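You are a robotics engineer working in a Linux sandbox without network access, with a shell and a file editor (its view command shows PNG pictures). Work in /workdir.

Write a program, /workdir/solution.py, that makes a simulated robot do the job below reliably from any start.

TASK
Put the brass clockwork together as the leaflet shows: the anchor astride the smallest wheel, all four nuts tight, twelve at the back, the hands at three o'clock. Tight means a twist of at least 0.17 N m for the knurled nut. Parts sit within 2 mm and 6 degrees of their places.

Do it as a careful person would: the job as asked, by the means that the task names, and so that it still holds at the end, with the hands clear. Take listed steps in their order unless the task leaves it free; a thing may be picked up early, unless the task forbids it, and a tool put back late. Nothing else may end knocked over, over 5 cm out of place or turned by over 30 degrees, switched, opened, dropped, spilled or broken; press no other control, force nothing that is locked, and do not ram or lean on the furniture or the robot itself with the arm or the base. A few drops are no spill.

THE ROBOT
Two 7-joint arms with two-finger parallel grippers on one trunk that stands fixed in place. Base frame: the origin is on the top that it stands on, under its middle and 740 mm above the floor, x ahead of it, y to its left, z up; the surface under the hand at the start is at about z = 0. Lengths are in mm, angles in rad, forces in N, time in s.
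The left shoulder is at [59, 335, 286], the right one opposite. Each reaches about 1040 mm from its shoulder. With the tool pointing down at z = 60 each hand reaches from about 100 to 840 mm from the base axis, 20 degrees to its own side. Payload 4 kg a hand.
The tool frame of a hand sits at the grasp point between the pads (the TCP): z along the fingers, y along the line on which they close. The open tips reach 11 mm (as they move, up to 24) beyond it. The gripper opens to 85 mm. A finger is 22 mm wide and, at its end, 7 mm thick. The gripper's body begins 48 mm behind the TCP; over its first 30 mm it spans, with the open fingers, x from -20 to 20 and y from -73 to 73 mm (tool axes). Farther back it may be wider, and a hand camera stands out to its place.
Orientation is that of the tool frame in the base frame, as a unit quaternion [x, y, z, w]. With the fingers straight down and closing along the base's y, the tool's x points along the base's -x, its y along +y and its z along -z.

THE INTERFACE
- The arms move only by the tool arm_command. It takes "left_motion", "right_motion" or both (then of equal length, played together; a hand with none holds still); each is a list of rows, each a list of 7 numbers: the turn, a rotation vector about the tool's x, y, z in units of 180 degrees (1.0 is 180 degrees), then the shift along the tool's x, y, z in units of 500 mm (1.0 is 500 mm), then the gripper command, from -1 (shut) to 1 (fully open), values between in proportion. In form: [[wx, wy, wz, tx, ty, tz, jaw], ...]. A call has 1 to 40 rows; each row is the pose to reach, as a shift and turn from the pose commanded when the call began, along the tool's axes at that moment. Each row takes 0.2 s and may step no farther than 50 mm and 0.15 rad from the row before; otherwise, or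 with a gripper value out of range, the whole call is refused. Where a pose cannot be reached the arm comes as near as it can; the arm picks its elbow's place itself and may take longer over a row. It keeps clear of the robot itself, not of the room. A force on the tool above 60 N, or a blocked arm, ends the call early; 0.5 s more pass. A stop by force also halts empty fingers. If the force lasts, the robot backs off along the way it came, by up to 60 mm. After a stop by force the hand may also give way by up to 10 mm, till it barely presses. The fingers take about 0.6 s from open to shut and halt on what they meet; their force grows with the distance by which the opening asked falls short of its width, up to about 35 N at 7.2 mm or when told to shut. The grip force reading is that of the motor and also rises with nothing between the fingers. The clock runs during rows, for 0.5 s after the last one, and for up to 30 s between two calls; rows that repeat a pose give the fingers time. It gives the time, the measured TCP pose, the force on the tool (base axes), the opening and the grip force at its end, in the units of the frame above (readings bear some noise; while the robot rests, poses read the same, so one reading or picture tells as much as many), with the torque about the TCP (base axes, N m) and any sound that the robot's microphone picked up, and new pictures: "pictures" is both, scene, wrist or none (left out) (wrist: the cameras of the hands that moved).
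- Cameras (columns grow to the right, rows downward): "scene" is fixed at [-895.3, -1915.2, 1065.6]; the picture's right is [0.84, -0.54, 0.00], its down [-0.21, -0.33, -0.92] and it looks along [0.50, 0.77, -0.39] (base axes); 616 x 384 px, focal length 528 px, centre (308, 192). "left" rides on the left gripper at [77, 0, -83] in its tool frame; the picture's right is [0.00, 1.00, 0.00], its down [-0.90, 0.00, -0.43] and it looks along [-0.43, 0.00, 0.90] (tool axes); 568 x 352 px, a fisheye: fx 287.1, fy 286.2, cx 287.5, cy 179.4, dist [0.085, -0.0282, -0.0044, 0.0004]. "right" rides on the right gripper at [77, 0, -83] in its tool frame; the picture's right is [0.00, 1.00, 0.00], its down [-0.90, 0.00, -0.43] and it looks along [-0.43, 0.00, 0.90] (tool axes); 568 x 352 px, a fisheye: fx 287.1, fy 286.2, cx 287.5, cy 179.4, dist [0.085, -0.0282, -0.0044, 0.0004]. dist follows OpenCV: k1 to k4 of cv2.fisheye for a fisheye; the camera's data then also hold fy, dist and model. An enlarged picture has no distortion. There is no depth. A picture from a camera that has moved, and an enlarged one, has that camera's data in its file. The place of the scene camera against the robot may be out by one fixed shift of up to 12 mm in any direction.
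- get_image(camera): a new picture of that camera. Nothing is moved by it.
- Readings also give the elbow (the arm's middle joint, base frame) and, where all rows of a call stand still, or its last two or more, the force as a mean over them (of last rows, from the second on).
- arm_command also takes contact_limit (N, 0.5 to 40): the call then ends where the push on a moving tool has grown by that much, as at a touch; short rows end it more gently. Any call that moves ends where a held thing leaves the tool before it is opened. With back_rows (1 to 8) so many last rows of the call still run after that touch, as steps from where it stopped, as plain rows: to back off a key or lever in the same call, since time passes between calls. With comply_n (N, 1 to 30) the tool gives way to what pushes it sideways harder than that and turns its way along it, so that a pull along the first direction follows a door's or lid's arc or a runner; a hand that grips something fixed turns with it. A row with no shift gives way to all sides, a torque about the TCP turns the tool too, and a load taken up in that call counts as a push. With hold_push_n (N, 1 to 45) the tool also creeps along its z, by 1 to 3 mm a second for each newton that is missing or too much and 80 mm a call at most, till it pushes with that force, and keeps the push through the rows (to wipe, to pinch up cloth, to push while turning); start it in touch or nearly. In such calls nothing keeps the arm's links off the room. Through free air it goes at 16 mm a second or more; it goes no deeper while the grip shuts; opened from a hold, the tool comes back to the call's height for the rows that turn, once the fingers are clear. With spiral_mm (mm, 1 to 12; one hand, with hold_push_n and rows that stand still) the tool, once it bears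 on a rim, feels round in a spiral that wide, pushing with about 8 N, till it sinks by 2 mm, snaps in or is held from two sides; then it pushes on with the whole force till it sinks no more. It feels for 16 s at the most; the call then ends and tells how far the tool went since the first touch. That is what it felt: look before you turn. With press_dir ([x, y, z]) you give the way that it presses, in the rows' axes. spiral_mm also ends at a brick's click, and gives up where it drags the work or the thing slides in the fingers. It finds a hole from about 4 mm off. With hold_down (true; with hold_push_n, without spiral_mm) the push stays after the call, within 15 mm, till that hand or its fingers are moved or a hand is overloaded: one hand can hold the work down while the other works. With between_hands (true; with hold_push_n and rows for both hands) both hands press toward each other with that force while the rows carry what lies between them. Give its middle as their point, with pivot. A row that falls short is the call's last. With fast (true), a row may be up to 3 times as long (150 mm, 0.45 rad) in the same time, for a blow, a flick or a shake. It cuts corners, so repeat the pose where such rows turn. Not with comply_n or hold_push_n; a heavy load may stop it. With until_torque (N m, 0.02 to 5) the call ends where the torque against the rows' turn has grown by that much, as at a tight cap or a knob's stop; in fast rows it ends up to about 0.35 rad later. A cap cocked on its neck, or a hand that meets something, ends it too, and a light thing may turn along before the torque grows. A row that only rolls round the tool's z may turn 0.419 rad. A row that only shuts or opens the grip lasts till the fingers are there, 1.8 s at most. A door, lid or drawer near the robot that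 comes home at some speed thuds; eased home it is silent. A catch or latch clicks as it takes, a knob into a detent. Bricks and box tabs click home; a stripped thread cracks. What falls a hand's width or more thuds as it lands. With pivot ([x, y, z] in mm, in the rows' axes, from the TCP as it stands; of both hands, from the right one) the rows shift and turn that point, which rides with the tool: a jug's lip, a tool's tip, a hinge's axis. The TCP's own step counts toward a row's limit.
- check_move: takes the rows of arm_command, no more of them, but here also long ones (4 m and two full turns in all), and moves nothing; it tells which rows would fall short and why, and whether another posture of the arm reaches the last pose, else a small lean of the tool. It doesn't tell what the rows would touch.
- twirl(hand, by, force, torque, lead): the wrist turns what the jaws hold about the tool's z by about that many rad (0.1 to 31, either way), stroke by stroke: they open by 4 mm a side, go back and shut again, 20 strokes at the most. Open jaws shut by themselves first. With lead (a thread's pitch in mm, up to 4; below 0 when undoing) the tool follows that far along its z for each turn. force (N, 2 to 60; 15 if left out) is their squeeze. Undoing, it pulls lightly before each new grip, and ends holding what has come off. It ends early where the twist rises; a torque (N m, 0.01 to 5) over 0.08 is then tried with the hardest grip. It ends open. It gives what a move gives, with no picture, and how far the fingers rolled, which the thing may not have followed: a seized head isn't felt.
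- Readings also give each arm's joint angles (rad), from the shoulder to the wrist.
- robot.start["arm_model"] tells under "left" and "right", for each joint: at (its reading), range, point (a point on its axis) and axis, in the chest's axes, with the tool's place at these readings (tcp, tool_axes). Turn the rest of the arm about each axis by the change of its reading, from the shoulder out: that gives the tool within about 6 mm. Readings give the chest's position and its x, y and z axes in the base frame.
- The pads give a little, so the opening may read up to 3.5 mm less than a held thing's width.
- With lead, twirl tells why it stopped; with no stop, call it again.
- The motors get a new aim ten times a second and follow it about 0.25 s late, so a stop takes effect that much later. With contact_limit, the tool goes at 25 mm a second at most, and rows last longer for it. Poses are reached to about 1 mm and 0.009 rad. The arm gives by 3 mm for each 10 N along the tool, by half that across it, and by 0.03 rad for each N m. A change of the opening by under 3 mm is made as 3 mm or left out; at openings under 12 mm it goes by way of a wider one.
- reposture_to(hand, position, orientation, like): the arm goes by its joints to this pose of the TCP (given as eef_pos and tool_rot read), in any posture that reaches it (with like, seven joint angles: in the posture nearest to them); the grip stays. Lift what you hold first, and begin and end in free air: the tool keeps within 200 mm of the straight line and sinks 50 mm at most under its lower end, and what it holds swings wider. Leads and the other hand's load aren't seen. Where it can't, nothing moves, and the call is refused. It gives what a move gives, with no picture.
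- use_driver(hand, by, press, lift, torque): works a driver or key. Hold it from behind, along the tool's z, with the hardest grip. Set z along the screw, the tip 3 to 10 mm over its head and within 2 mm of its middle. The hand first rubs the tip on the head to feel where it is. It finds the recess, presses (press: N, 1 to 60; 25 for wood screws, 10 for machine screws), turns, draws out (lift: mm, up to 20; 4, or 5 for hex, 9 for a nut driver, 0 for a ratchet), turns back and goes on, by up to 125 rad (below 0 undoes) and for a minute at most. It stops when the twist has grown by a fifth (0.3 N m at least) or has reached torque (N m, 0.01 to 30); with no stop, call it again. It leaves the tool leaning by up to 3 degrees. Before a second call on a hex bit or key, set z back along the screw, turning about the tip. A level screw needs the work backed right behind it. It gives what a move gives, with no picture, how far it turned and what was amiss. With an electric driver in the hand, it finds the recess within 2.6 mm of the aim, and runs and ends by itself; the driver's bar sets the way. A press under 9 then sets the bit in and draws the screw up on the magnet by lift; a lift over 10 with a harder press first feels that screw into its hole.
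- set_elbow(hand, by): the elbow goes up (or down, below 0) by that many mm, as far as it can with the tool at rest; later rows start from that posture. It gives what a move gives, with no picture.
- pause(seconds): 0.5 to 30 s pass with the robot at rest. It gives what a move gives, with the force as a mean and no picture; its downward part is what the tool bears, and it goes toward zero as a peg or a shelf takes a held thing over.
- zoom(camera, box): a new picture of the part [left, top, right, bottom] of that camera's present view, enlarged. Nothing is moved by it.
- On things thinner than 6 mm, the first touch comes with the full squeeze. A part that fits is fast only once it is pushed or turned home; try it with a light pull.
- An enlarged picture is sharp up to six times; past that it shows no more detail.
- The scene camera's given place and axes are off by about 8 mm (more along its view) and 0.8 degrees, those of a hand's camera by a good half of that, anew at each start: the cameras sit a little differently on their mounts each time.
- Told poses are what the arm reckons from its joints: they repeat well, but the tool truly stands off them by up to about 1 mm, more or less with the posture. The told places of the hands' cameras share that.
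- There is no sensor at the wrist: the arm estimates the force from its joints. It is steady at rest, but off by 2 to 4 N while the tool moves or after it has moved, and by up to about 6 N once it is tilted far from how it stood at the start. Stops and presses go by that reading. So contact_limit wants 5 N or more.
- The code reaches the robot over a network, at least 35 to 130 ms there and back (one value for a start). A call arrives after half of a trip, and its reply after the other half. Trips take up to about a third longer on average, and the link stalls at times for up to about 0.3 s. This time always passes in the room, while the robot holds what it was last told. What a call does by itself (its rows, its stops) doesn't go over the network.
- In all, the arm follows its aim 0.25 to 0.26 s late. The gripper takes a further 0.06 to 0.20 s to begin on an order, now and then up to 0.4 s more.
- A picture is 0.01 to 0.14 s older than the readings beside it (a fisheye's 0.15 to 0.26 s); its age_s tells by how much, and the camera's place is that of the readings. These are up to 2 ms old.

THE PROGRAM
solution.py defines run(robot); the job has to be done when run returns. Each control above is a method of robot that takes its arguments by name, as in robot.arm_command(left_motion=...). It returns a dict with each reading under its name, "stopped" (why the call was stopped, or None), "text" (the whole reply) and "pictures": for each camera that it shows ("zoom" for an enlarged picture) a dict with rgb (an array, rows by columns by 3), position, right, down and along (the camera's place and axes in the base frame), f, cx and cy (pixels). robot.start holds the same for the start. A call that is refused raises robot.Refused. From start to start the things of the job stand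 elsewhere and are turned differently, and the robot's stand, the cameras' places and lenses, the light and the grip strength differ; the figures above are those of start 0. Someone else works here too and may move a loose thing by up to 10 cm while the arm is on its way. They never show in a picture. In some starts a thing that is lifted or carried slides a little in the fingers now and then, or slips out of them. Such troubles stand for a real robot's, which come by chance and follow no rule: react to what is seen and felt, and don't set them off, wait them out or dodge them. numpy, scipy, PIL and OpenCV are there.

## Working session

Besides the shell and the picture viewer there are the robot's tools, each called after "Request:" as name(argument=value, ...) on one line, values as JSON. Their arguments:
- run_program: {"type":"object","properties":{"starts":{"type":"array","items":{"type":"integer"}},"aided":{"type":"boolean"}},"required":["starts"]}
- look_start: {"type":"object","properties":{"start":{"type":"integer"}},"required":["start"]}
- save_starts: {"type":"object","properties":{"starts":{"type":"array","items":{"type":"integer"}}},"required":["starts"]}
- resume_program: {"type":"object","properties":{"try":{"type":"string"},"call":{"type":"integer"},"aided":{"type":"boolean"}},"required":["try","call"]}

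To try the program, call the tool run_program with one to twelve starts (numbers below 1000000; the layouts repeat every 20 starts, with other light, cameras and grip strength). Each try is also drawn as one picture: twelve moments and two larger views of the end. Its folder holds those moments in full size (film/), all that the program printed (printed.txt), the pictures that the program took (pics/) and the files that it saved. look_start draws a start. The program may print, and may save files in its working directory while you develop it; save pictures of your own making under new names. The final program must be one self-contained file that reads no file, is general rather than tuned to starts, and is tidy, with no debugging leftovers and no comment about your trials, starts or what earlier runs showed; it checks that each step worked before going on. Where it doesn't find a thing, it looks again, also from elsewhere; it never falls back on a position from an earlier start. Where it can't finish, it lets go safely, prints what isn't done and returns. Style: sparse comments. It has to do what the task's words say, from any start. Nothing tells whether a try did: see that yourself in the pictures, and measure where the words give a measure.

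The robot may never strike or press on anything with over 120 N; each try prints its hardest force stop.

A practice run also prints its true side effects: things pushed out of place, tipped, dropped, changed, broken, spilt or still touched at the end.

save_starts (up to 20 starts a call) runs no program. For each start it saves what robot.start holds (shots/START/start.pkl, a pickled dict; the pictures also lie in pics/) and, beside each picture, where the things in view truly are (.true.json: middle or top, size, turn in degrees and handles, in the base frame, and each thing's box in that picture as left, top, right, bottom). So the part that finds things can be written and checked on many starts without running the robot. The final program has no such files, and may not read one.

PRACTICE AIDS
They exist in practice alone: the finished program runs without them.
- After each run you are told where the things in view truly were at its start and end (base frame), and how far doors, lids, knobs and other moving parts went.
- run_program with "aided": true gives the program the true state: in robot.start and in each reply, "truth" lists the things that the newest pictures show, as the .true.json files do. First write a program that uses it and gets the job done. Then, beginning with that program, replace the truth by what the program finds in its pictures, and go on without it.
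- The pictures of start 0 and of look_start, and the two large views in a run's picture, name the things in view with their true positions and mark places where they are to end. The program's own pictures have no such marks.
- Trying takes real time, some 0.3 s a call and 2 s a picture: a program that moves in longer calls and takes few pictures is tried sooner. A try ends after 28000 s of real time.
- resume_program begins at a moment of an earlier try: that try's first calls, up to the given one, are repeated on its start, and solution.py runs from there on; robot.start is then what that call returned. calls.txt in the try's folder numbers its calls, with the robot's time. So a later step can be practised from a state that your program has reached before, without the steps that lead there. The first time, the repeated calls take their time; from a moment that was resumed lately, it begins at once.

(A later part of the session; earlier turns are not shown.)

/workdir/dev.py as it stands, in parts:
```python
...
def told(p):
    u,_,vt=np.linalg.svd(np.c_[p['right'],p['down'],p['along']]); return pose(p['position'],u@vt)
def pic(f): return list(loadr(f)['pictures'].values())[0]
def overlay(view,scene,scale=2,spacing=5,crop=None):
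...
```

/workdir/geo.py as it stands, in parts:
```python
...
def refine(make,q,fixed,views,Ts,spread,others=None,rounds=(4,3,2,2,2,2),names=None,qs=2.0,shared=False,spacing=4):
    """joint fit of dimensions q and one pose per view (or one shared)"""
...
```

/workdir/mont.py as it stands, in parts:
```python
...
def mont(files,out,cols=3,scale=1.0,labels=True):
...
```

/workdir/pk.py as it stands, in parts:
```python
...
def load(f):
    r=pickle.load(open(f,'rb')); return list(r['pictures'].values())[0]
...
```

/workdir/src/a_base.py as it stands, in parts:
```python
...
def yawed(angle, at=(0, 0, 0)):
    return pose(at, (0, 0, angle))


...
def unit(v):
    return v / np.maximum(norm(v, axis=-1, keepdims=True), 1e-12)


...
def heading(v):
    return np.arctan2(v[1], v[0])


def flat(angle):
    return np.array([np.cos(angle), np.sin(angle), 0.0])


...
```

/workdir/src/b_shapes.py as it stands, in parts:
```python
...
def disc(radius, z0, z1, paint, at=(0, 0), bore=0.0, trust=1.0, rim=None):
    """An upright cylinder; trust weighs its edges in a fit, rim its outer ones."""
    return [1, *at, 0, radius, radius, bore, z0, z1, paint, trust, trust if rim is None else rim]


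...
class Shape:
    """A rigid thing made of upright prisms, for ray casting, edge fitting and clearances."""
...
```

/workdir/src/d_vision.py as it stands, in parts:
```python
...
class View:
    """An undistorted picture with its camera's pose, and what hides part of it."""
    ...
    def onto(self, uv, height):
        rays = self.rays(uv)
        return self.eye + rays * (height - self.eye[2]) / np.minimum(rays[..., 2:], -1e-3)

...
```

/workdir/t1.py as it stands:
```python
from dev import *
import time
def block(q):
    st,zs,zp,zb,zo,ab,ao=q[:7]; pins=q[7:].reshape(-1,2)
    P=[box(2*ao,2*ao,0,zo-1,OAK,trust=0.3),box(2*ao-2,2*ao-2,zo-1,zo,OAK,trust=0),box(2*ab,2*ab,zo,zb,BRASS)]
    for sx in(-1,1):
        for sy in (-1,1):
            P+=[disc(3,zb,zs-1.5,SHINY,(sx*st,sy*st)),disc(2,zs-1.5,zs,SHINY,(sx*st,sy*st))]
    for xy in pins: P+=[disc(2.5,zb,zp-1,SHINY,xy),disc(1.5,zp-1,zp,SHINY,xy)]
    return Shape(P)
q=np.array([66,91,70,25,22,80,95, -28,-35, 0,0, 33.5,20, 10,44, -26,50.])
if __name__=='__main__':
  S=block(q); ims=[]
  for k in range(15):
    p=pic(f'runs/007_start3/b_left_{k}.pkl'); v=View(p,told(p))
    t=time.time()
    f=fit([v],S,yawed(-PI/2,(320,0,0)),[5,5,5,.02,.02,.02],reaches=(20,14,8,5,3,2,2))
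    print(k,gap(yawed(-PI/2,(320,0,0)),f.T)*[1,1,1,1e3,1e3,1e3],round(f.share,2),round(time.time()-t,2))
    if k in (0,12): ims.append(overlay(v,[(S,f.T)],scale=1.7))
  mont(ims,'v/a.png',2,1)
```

View /workdir/v/a.png

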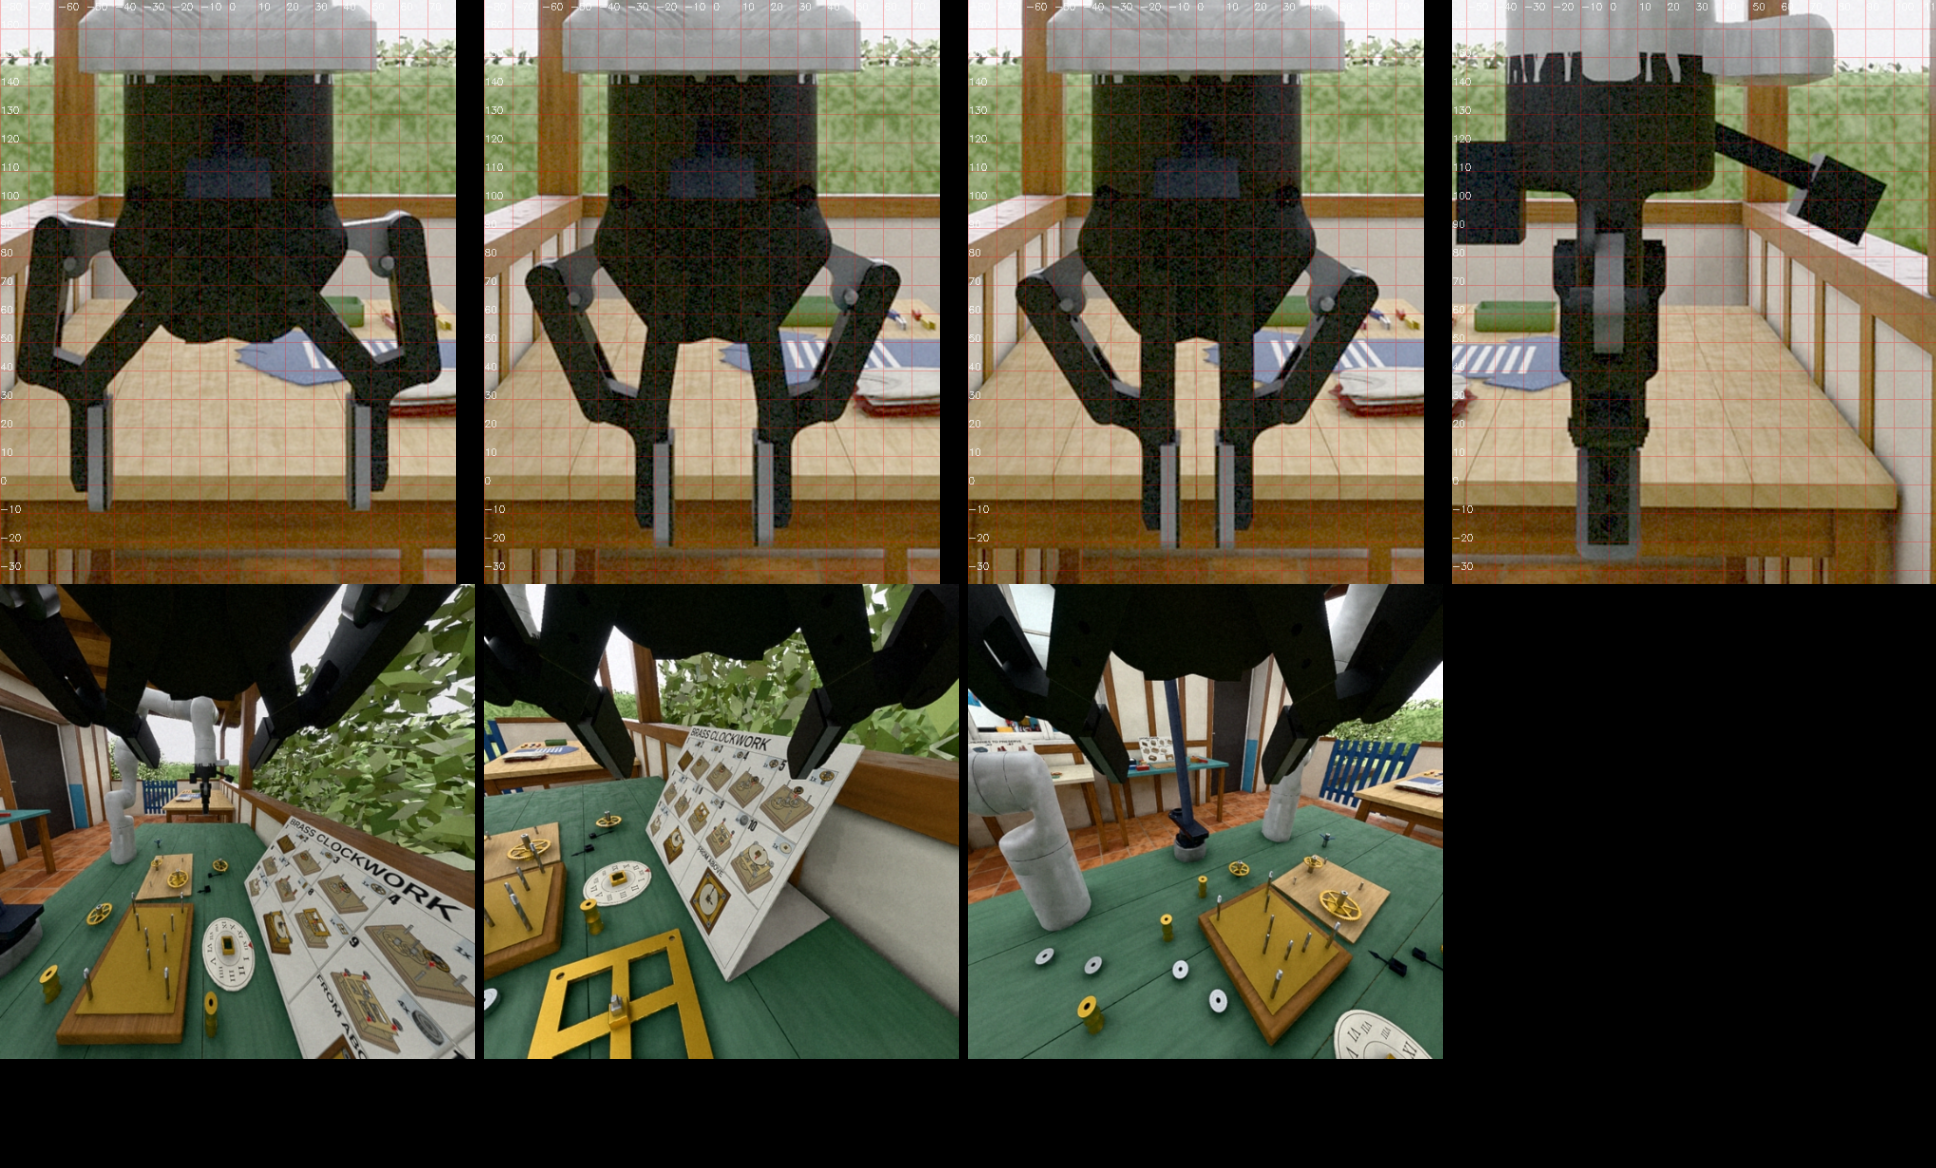

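```bash
cd /workdir; cat > t7.py <<'E'
from geo import *
mounts=pickle.load(open('v/mounts3.pkl','rb'))
def views(n,h):
    out=[]
    for f in sorted(glob.glob(f'runs/008_start3/{n}_[0-9].pkl'))+sorted(glob.glob(f'runs/005_start3/{n}_*.pkl')):
        p=pic(f); out.append(View(p,told(p)@mounts[h]))
    return out
def run(n,h,mk,q,names,T,fixed=(),show=(0,2),V=None):
    V=V or views(n,h); q=np.array(q,float)
    Ts=[fit([v],mk(q),T,[.7,.7,.3,.004,.004,.02],reaches=(14,10,8,5,3,2)).T for v in V]
    print(n,np.mean([gap(T,t) for t in Ts],0),len(V))
    q,Ts=refine(mk,q,fixed,V,Ts,[.3,.3,.3,.003,.003,.003],names=names.split(),rounds=(6,5,4,3,2,2,2))
    G=np.array([gap(T,t) for t in Ts]); print('   mean',G.mean(0),'sd',G.std(0),'share',[round(fit([v],mk(q),t,[.1,.1,.1,.001,.001,.001],reaches=(2,)).share,2) for v,t in zip(V,Ts)])
    return [overlay(V[k],[(mk(q),Ts[k])],.85) for k in show]
def tube(top=50,bore=3.03): return [disc(6,0,top-1,SHINY,bore=bore),disc(5,top-1,top,SHINY,bore=bore)]
def wheel(R,drum=False):
    def make(q):
        rin,z0,z1,hr,h0,h1,sw,s0,s1,top,dr,dz=q
        P=tube(top)+[disc(R-1.1,z0,z1,BRASS,bore=rin,rim=0.0),disc(hr,h0,h1-1,BRASS),disc(hr-1,h1-1,h1,BRASS)]
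        P+=[box(2*rin+2,sw,s0,s1,BRASS,turn=k*PI/3) for k in range(3)]
        if drum: P+=[disc(dr,1,dz,BRASS)]
        return Shape(P)
    return make
if __name__=='__main__':
  ims=[]
  for n,c,yaw,R,rin,z in (('great',(347.6,182.6,8),-85,37.5,31.5,14),('centre',(511.3,249.7,0),129,31.5,25.8,20),('third',(158.6,65.5,0),35,26.5,20.4,27),('escape',(246.6,241.6,8),-85,22,16,33)):
    ims+=run(n,'left',wheel(R,n=='great'),[rin,z,z+3,9,z-1.5,z+4.5,4,z+.3,z+2.7,50,22.4,8],'rin z0 z1 hr h0 h1 sw s0 s1 top dr dz',yawed(np.radians(yaw),c),fixed=[9])
  mont(ims,'v/a.png',4,1)
E
python3 t7.py
```

```text
great [-0.13 -0.01  0.56  0.   -0.   -0.  ] 8
median abs px 0.35
rin=31.49(0.02) z0=14.15(0.04) z1=16.77(0.03) hr=9.05(0.02) h0=13.71(0.07) h1=18.13(0.05) sw=3.71(0.01) s0=14.16(0.03) s1=16.65(0.03) top=50.00(0.00) dr=22.22(0.02) dz=10.03(0.08)
   mean [-0.12 -0.04  0.68 -0.   -0.   -0.  ] sd [0.69 0.76 0.53 0.   0.   0.  ] share [np.float64(0.76), np.float64(0.8), np.float64(0.79), np.float64(0.8), np.float64(0.81), np.float64(0.87), np.float64(0.79), np.float64(0.84)]
centre [ 0.25 -0.11 -0.29 -0.   -0.   -0.  ] 8
median abs px 0.25
rin=25.67(0.01) z0=19.74(0.03) z1=22.70(0.03) hr=9.06(0.01) h0=19.43(0.04) h1=23.87(0.03) sw=3.98(0.01) s0=20.09(0.03) s1=22.31(0.02) top=50.00(0.00) dr=22.40(2.00) dz=8.00(2.00)
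   mean [ 0.31 -0.1   0.11 -0.   -0.   -0.  ] sd [0.22 0.27 0.86 0.   0.   0.  ] share [np.float64(0.81), np.float64(0.8), np.float64(0.77), np.float64(0.78), np.float64(0.83), np.float64(0.8), np.float64(0.79), np.float64(0.92)]
third [ 0.42 -1.05 -0.07  0.    0.    0.  ] 8
median abs px 0.27
rin=20.58(0.01) z0=25.73(0.03) z1=28.79(0.02) hr=9.04(0.01) h0=25.49(0.03) h1=29.92(0.03) sw=3.92(0.01) s0=26.09(0.02) s1=28.35(0.02) top=50.00(0.00) dr=22.40(2.00) dz=8.00(2.00)
   mean [ 0.28 -0.83  0.53  0.    0.    0.  ] sd [0.42 0.4  0.57 0.   0.   0.  ] share [np.float64(0.81), np.float64(0.78), np.float64(0.77), np.float64(0.77), np.float64(0.75), np.float64(0.78), np.float64(0.79), np.float64(0.92)]
escape [ 0.58 -0.29  0.03  0.    0.    0.01] 8
median abs px 0.33
rin=16.02(0.01) z0=31.83(0.03) z1=34.72(0.02) hr=9.07(0.01) h0=31.49(0.03) h1=35.99(0.03) sw=3.94(0.01) s0=32.09(0.02) s1=34.37(0.02) top=50.00(0.00) dr=22.40(2.00) dz=8.00(2.00)
   mean [ 0.58 -0.4   0.25 -0.    0.    0.  ] sd [0.42 0.45 0.34 0.   0.   0.  ] share [np.float64(0.74), np.float64(0.79), np.float64(0.73), np.float64(0.77), np.float64(0.7), np.float64(0.87), np.float64(0.81), np.float64(0.96)]
```

```bash
cd /workdir; cat > t8.py <<'E'
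from t7 import *
from t1 import block
ims=[]
def anchor(q):
    hr,h0,h1,z0,z1,w,L,ang,px,py,pl,pw,pa=q
    P=tube()+[disc(hr,h0,h1,BLUE)]
    for s in(-1,1):
        P+=[box(L,w,z0,z1,BLUE,(L/2*np.cos(ang/50),s*L/2*np.sin(ang/50)),s*ang/50),box(pl,pw,z0,z1,BLUE,(px,s*py),s*pa/50)]
    return Shape(P)
V=views('anchor','left')
# tube centre from the top view
v=V[-1]; c=v.onto(np.array([568-1-(793-483)/.85,568-1-(1260-966)/.85]),50); print(c)
tips=[v.onto(np.array([568-1-(a-483)/.85,568-1-(b-966)/.85]),35) for a,b in ((768,1055),(600,1308),(738,1068),(596,1280))]
for t in tips: print(t-c,norm((t-c)[:2]),np.degrees(heading(t-c)))
yaw=heading(unit((tips[0]-c)*[1,1,0])+unit((tips[1]-c)*[1,1,0])); print(np.degrees(yaw))
ims+=run('anchor','left',anchor,[9,31,36,32,35,4,29,.84*50,21.3,19.2,5.5,2.6,-.73*50],'hr h0 h1 z0 z1 w L ang px py pl pw pa',yawed(yaw,(c[0],c[1],0)),show=(1,6))
def pillar(q):
    r,bore,rw,f1,f2,m0,m1,rm=q
    return Shape([disc(r,f2,51,BRASS,bore=bore),disc(r,0,f1,BRASS,bore=bore),disc(rw,f1,f2,BRASS,bore=bore),disc(rm,m0,m1,BRASS,bore=bore)])
ims+=run('pillar','right',pillar,[10,3.5,8.5,4,47,25,26,10],'r bore rw f1 f2 m0 m1 rm',yawed(0,(459,-80,0)),show=(1,3))
def nut(q):
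    r,bore,h=q
    return Shape([disc(r,0,h,WHITE,bore=bore)])
ims+=run('nut','right',nut,[12.2,3.2,12],'r bore h',yawed(0,(348,-129,0)),show=(1,3))
def dial(q):
    r,h,a,b,H=q
    return Shape([disc(r,0,h,WHITE,bore=9),box(a,a,0,H,BRASS,bore=b)])
ims+=run('dial','left',dial,[60,3,27,19.4,13],'r h a b H',yawed(np.radians(-88),(503,11,0)),fixed=[0],show=(1,3))
mont(ims,'v/a.png',4,1)
E
python3 t8.py
```

```text
[189.96 409.67  50.  ]
[ 13.21  25.41 -15.  ] 28.64441267611714 62.52993582266393
[-26.39   8.53 -15.  ] 27.732835614286454 162.0935565715099
[  8.65  26.21 -15.  ] 27.604237925224112 71.74142869856291
[-24.69  12.16 -15.  ] 27.51855384098042 153.7874342383945
112.31174619708693
anchor [ 0.32  0.52  0.27  0.   -0.    0.01] 7
median abs px 0.2
hr=9.03(0.01) h0=30.75(0.02) h1=35.79(0.02) z0=32.07(0.02) z1=34.53(0.02) w=4.94(0.01) L=29.29(0.03) ang=42.74(0.02) px=20.08(0.05) py=19.21(0.06) pl=4.74(0.14) pw=2.92(0.03) pa=-43.21(0.39)
   mean [ 0.3   0.5   0.5  -0.    0.    0.02] sd [0.35 0.68 0.33 0.   0.   0.  ] share [np.float64(0.81), np.float64(0.76), np.float64(0.82), np.float64(0.74), np.float64(0.84), np.float64(0.83), np.float64(0.97)]
pillar [ 0.26 -0.44  0.37  0.    0.   -0.  ] 7
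median abs px 0.17
r=10.04(0.01) bore=3.51(0.01) rw=8.48(0.01) f1=3.77(0.07) f2=47.06(0.04) m0=25.36(0.03) m1=25.36(0.03) rm=10.00(0.01)
   mean [ 0.28 -0.45  0.53  0.    0.   -0.  ] sd [0.63 0.51 0.31 0.   0.   0.  ] share [np.float64(0.88), np.float64(0.85), np.float64(0.83), np.float64(0.84), np.float64(0.78), np.float64(0.89), np.float64(1.0)]
nut [ 0.56  0.44  0.09  0.   -0.   -0.  ] 7
median abs px 0.4
r=12.54(0.01) bore=3.35(0.01) h=11.65(0.07)
   mean [ 0.66  0.4   0.09  0.    0.   -0.  ] sd [0.43 0.33 0.17 0.   0.   0.  ] share [np.float64(0.63), np.float64(0.61), np.float64(0.7), np.float64(0.61), np.float64(0.66), np.float64(0.67), np.float64(0.87)]
dial [-0.88 -0.37  0.04 -0.   -0.    0.01] 7
median abs px 0.22
r=60.00(0.00) h=3.02(0.09) a=27.03(0.03) b=19.14(0.04) H=12.72(0.06)
   mean [-0.88 -0.41  0.11 -0.    0.    0.01] sd [0.41 0.38 0.29 0.   0.   0.  ] share [np.float64(0.85), np.float64(0.84), np.float64(0.83), np.float64(0.83), np.float64(0.87), np.float64(0.88), np.float64(0.72)]
```

View /workdir/v/a.png

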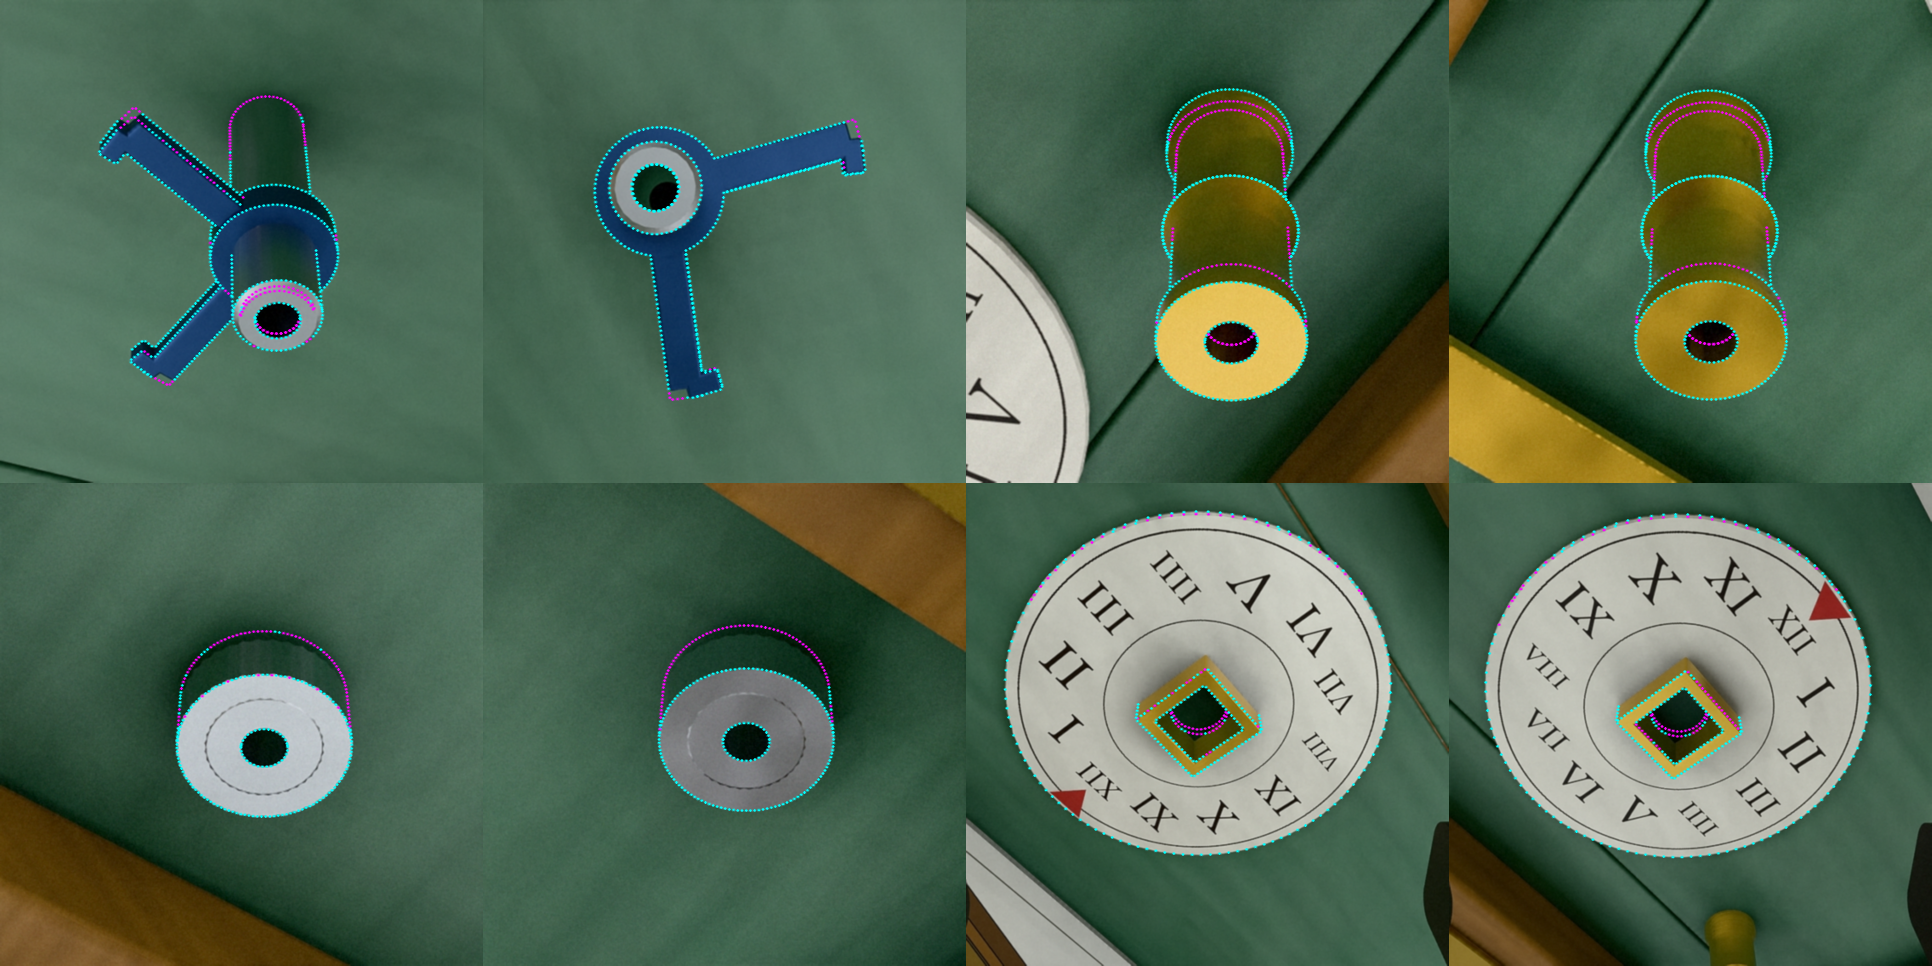

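```bash
cd /workdir; cat > t9.py <<'E'
from t7 import *
ims=[]
def plate(q):
    a,h,win,bar,hx,hr,p0,z0,p1,z1,p2,z2=q
    P=[box(a,a,0,h,BRASS,bore=win),box(win+2,bar,0,h,BRASS),box(bar,win+2,0,h,BRASS),box(p0,p0,h,z0,BRASS),box(p1,p1,z0,z1,SHINY),box(p2,p2,z1,z2,SHINY)]
    for sx in (-1,1):
        for sy in (-1,1): P+=[disc(hr,0,h+.02,DARK,(sx*hx,sy*hx))]
    return Shape(P)
ims+=run('plate','right',plate,[156,3,116,18,66.6,4,18,16,10,27,6,37],'a h win bar hx hr p0 z0 p1 z1 p2 z2',yawed(np.radians(-98),(477,-214,9)),V=views('plate','right')+views('post','right'),show=(1,8))
def hand(q):
    a,b,H,w,L,z0,z1,d,dy=q
    return Shape([box(a,a,0,H,DARK,bore=b),box(w,L-a/2,z0,z1,DARK,(0,(L+a/2)/2)),box(d,d,z0,z1,DARK,(0,dy),PI/4,trust=.1)])
ims+=run('hour','left',hand,[18,11,10,3.6,26,0.5,2,7.5,27.5],'a b H w L z0 z1 d dy',yawed(np.radians(102),np.array([442,154,0])-14.5*flat(np.radians(192))),show=(1,7),fixed=[4])
ims+=run('minute','left',hand,[14,7,10,3.2,42,0.5,2,6.5,43.5],'a b H w L z0 z1 d dy',yawed(np.radians(-77),np.array([490,221,0])-23.5*flat(np.radians(13))),show=(1,3),fixed=[4])
def block(q):
    st,zs,zp,zb,zo,ab,ao,cs,rs,cp,rp,Rs,Rp=q[:13]; pins=q[13:].reshape(-1,2)
    P=[box(2*ao,2*ao,0,zo-1,OAK,trust=0.1),box(2*ao-2,2*ao-2,zo-1,zo,OAK,trust=0),box(2*ab,2*ab,zo,zb,BRASS)]
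    for sx in(-1,1):
        for sy in (-1,1):
            P+=[disc(Rs,zb,zs-cs,SHINY,(sx*st,sy*st)),disc(rs,zs-cs,zs,SHINY,(sx*st,sy*st))]
    for xy in pins: P+=[disc(Rp,zb,zp-cp,SHINY,xy),disc(rp,zp-cp,zp,SHINY,xy)]
    return Shape(P)
V=views('stud','right')+views('pin','right')+[View(p,told(p)@mounts[h]) for h in ('left','right') for p in [pic(f'runs/007_start3/b_{h}_{k}.pkl') for k in range(0,15,2)]]
ims+=run('block','right',block,[66.6,91,73.5,28,25,80,95,1.8,2,1.5,1.5,3,2.5,-28.2,-34.9,0,0,33.3,20,9.4,43.9,-26.4,50.2],'st zs zp zb zo ab ao cs rs cp rp Rs Rp'+' x y'*5,yawed(-PI/2,(319.6,-.3,0)),V=V,fixed=[3,5],show=(1,8))
mont(ims,'v/a.png',4,1)
E
python3 t9.py | cut -c1-330
```

```text
plate [-0.39  0.36 -0.03  0.    0.    0.  ] 14
median abs px 0.25
a=157.10(0.07) h=2.49(0.02) win=114.82(0.05) bar=18.08(0.01) hx=66.46(0.03) hr=3.98(0.02) p0=17.72(0.03) z0=15.36(0.03) p1=9.86(0.02) z1=26.30(0.03) p2=5.20(0.02) z2=36.71(0.04)
   mean [-0.33  0.31  0.12  0.    0.    0.  ] sd [0.42 0.34 0.5  0.   0.   0.  ] share [np.float64(0.94), np.float64(0.91), np.float64(0.91), np.float64(0.89), np.float64(0.91), np.float64(0.96), np.float64(0.93), np.float64(0.8), np.float64(0.71), np.float64(0.77), np.float64(0.7), np.float64(0.81), np.float64(0.83), np.float64
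hour [ 0.28 -0.07  0.1   0.    0.    0.  ] 8
median abs px 0.2
a=18.02(0.02) b=11.17(0.04) H=10.12(0.03) w=4.06(0.03) L=26.00(0.00) z0=-0.01(0.05) z1=1.69(0.05) d=8.86(0.12) dy=26.69(0.09)
   mean [ 0.29 -0.08  0.11  0.    0.    0.01] sd [0.39 0.45 0.32 0.   0.   0.  ] share [np.float64(0.76), np.float64(0.76), np.float64(0.7), np.float64(0.72), np.float64(0.84), np.float64(0.7), np.float64(0.74), np.float64(0.8)]
minute [-0.75 -0.11 -0.03  0.   -0.   -0.  ] 8
median abs px 0.19
a=13.91(0.02) b=6.48(0.08) H=10.20(0.04) w=4.02(0.02) L=42.00(0.00) z0=-0.02(0.05) z1=1.72(0.05) d=7.11(0.22) dy=44.19(0.16)
   mean [-0.74 -0.13 -0.05  0.   -0.   -0.  ] sd [0.38 0.52 0.28 0.   0.   0.  ] share [np.float64(0.83), np.float64(0.78), np.float64(0.75), np.float64(0.53), np.float64(0.66), np.float64(0.57), np.float64(0.76), np.float64(0.72)]
block [ 0.17  0.21  0.   -0.    0.   -0.  ] 28
median abs px 0.24
st=66.39(0.01) zs=91.52(0.05) zp=74.31(0.04) zb=28.00(0.00) zo=27.16(0.07) ab=80.00(0.00) ao=94.36(0.04) cs=1.31(0.04) rs=2.01(0.02) cp=1.93(0.04) rp=1.32(0.01) Rs=2.88(0.00) Rp=2.60(0.00) x=-28.17(0.04) y=-34.82(0.03) x=-0.01(0.03) y=-0.02(0.02) x=33.21(0.02) y=19.91(0.02) x=9.35(0.02) y=43.76(0.02) x=-26.36(0.04) y=50.10(0.02)
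   mean [ 0.14  0.15  0.14  0.    0.   -0.  ] sd [0.45 0.44 0.41 0.   0.   0.  ] share [np.float64(0.81), np.float64(0.79), np.float64(0.76), np.float64(0.75), np.float64(0.83), np.float64(0.82), np.float64(0.88), np.float64(0.89), np.float64(0.9), np.float64(0.9), np.float64(0.81), np.float64(0.82), np.float64(0.9), np.float64(
```

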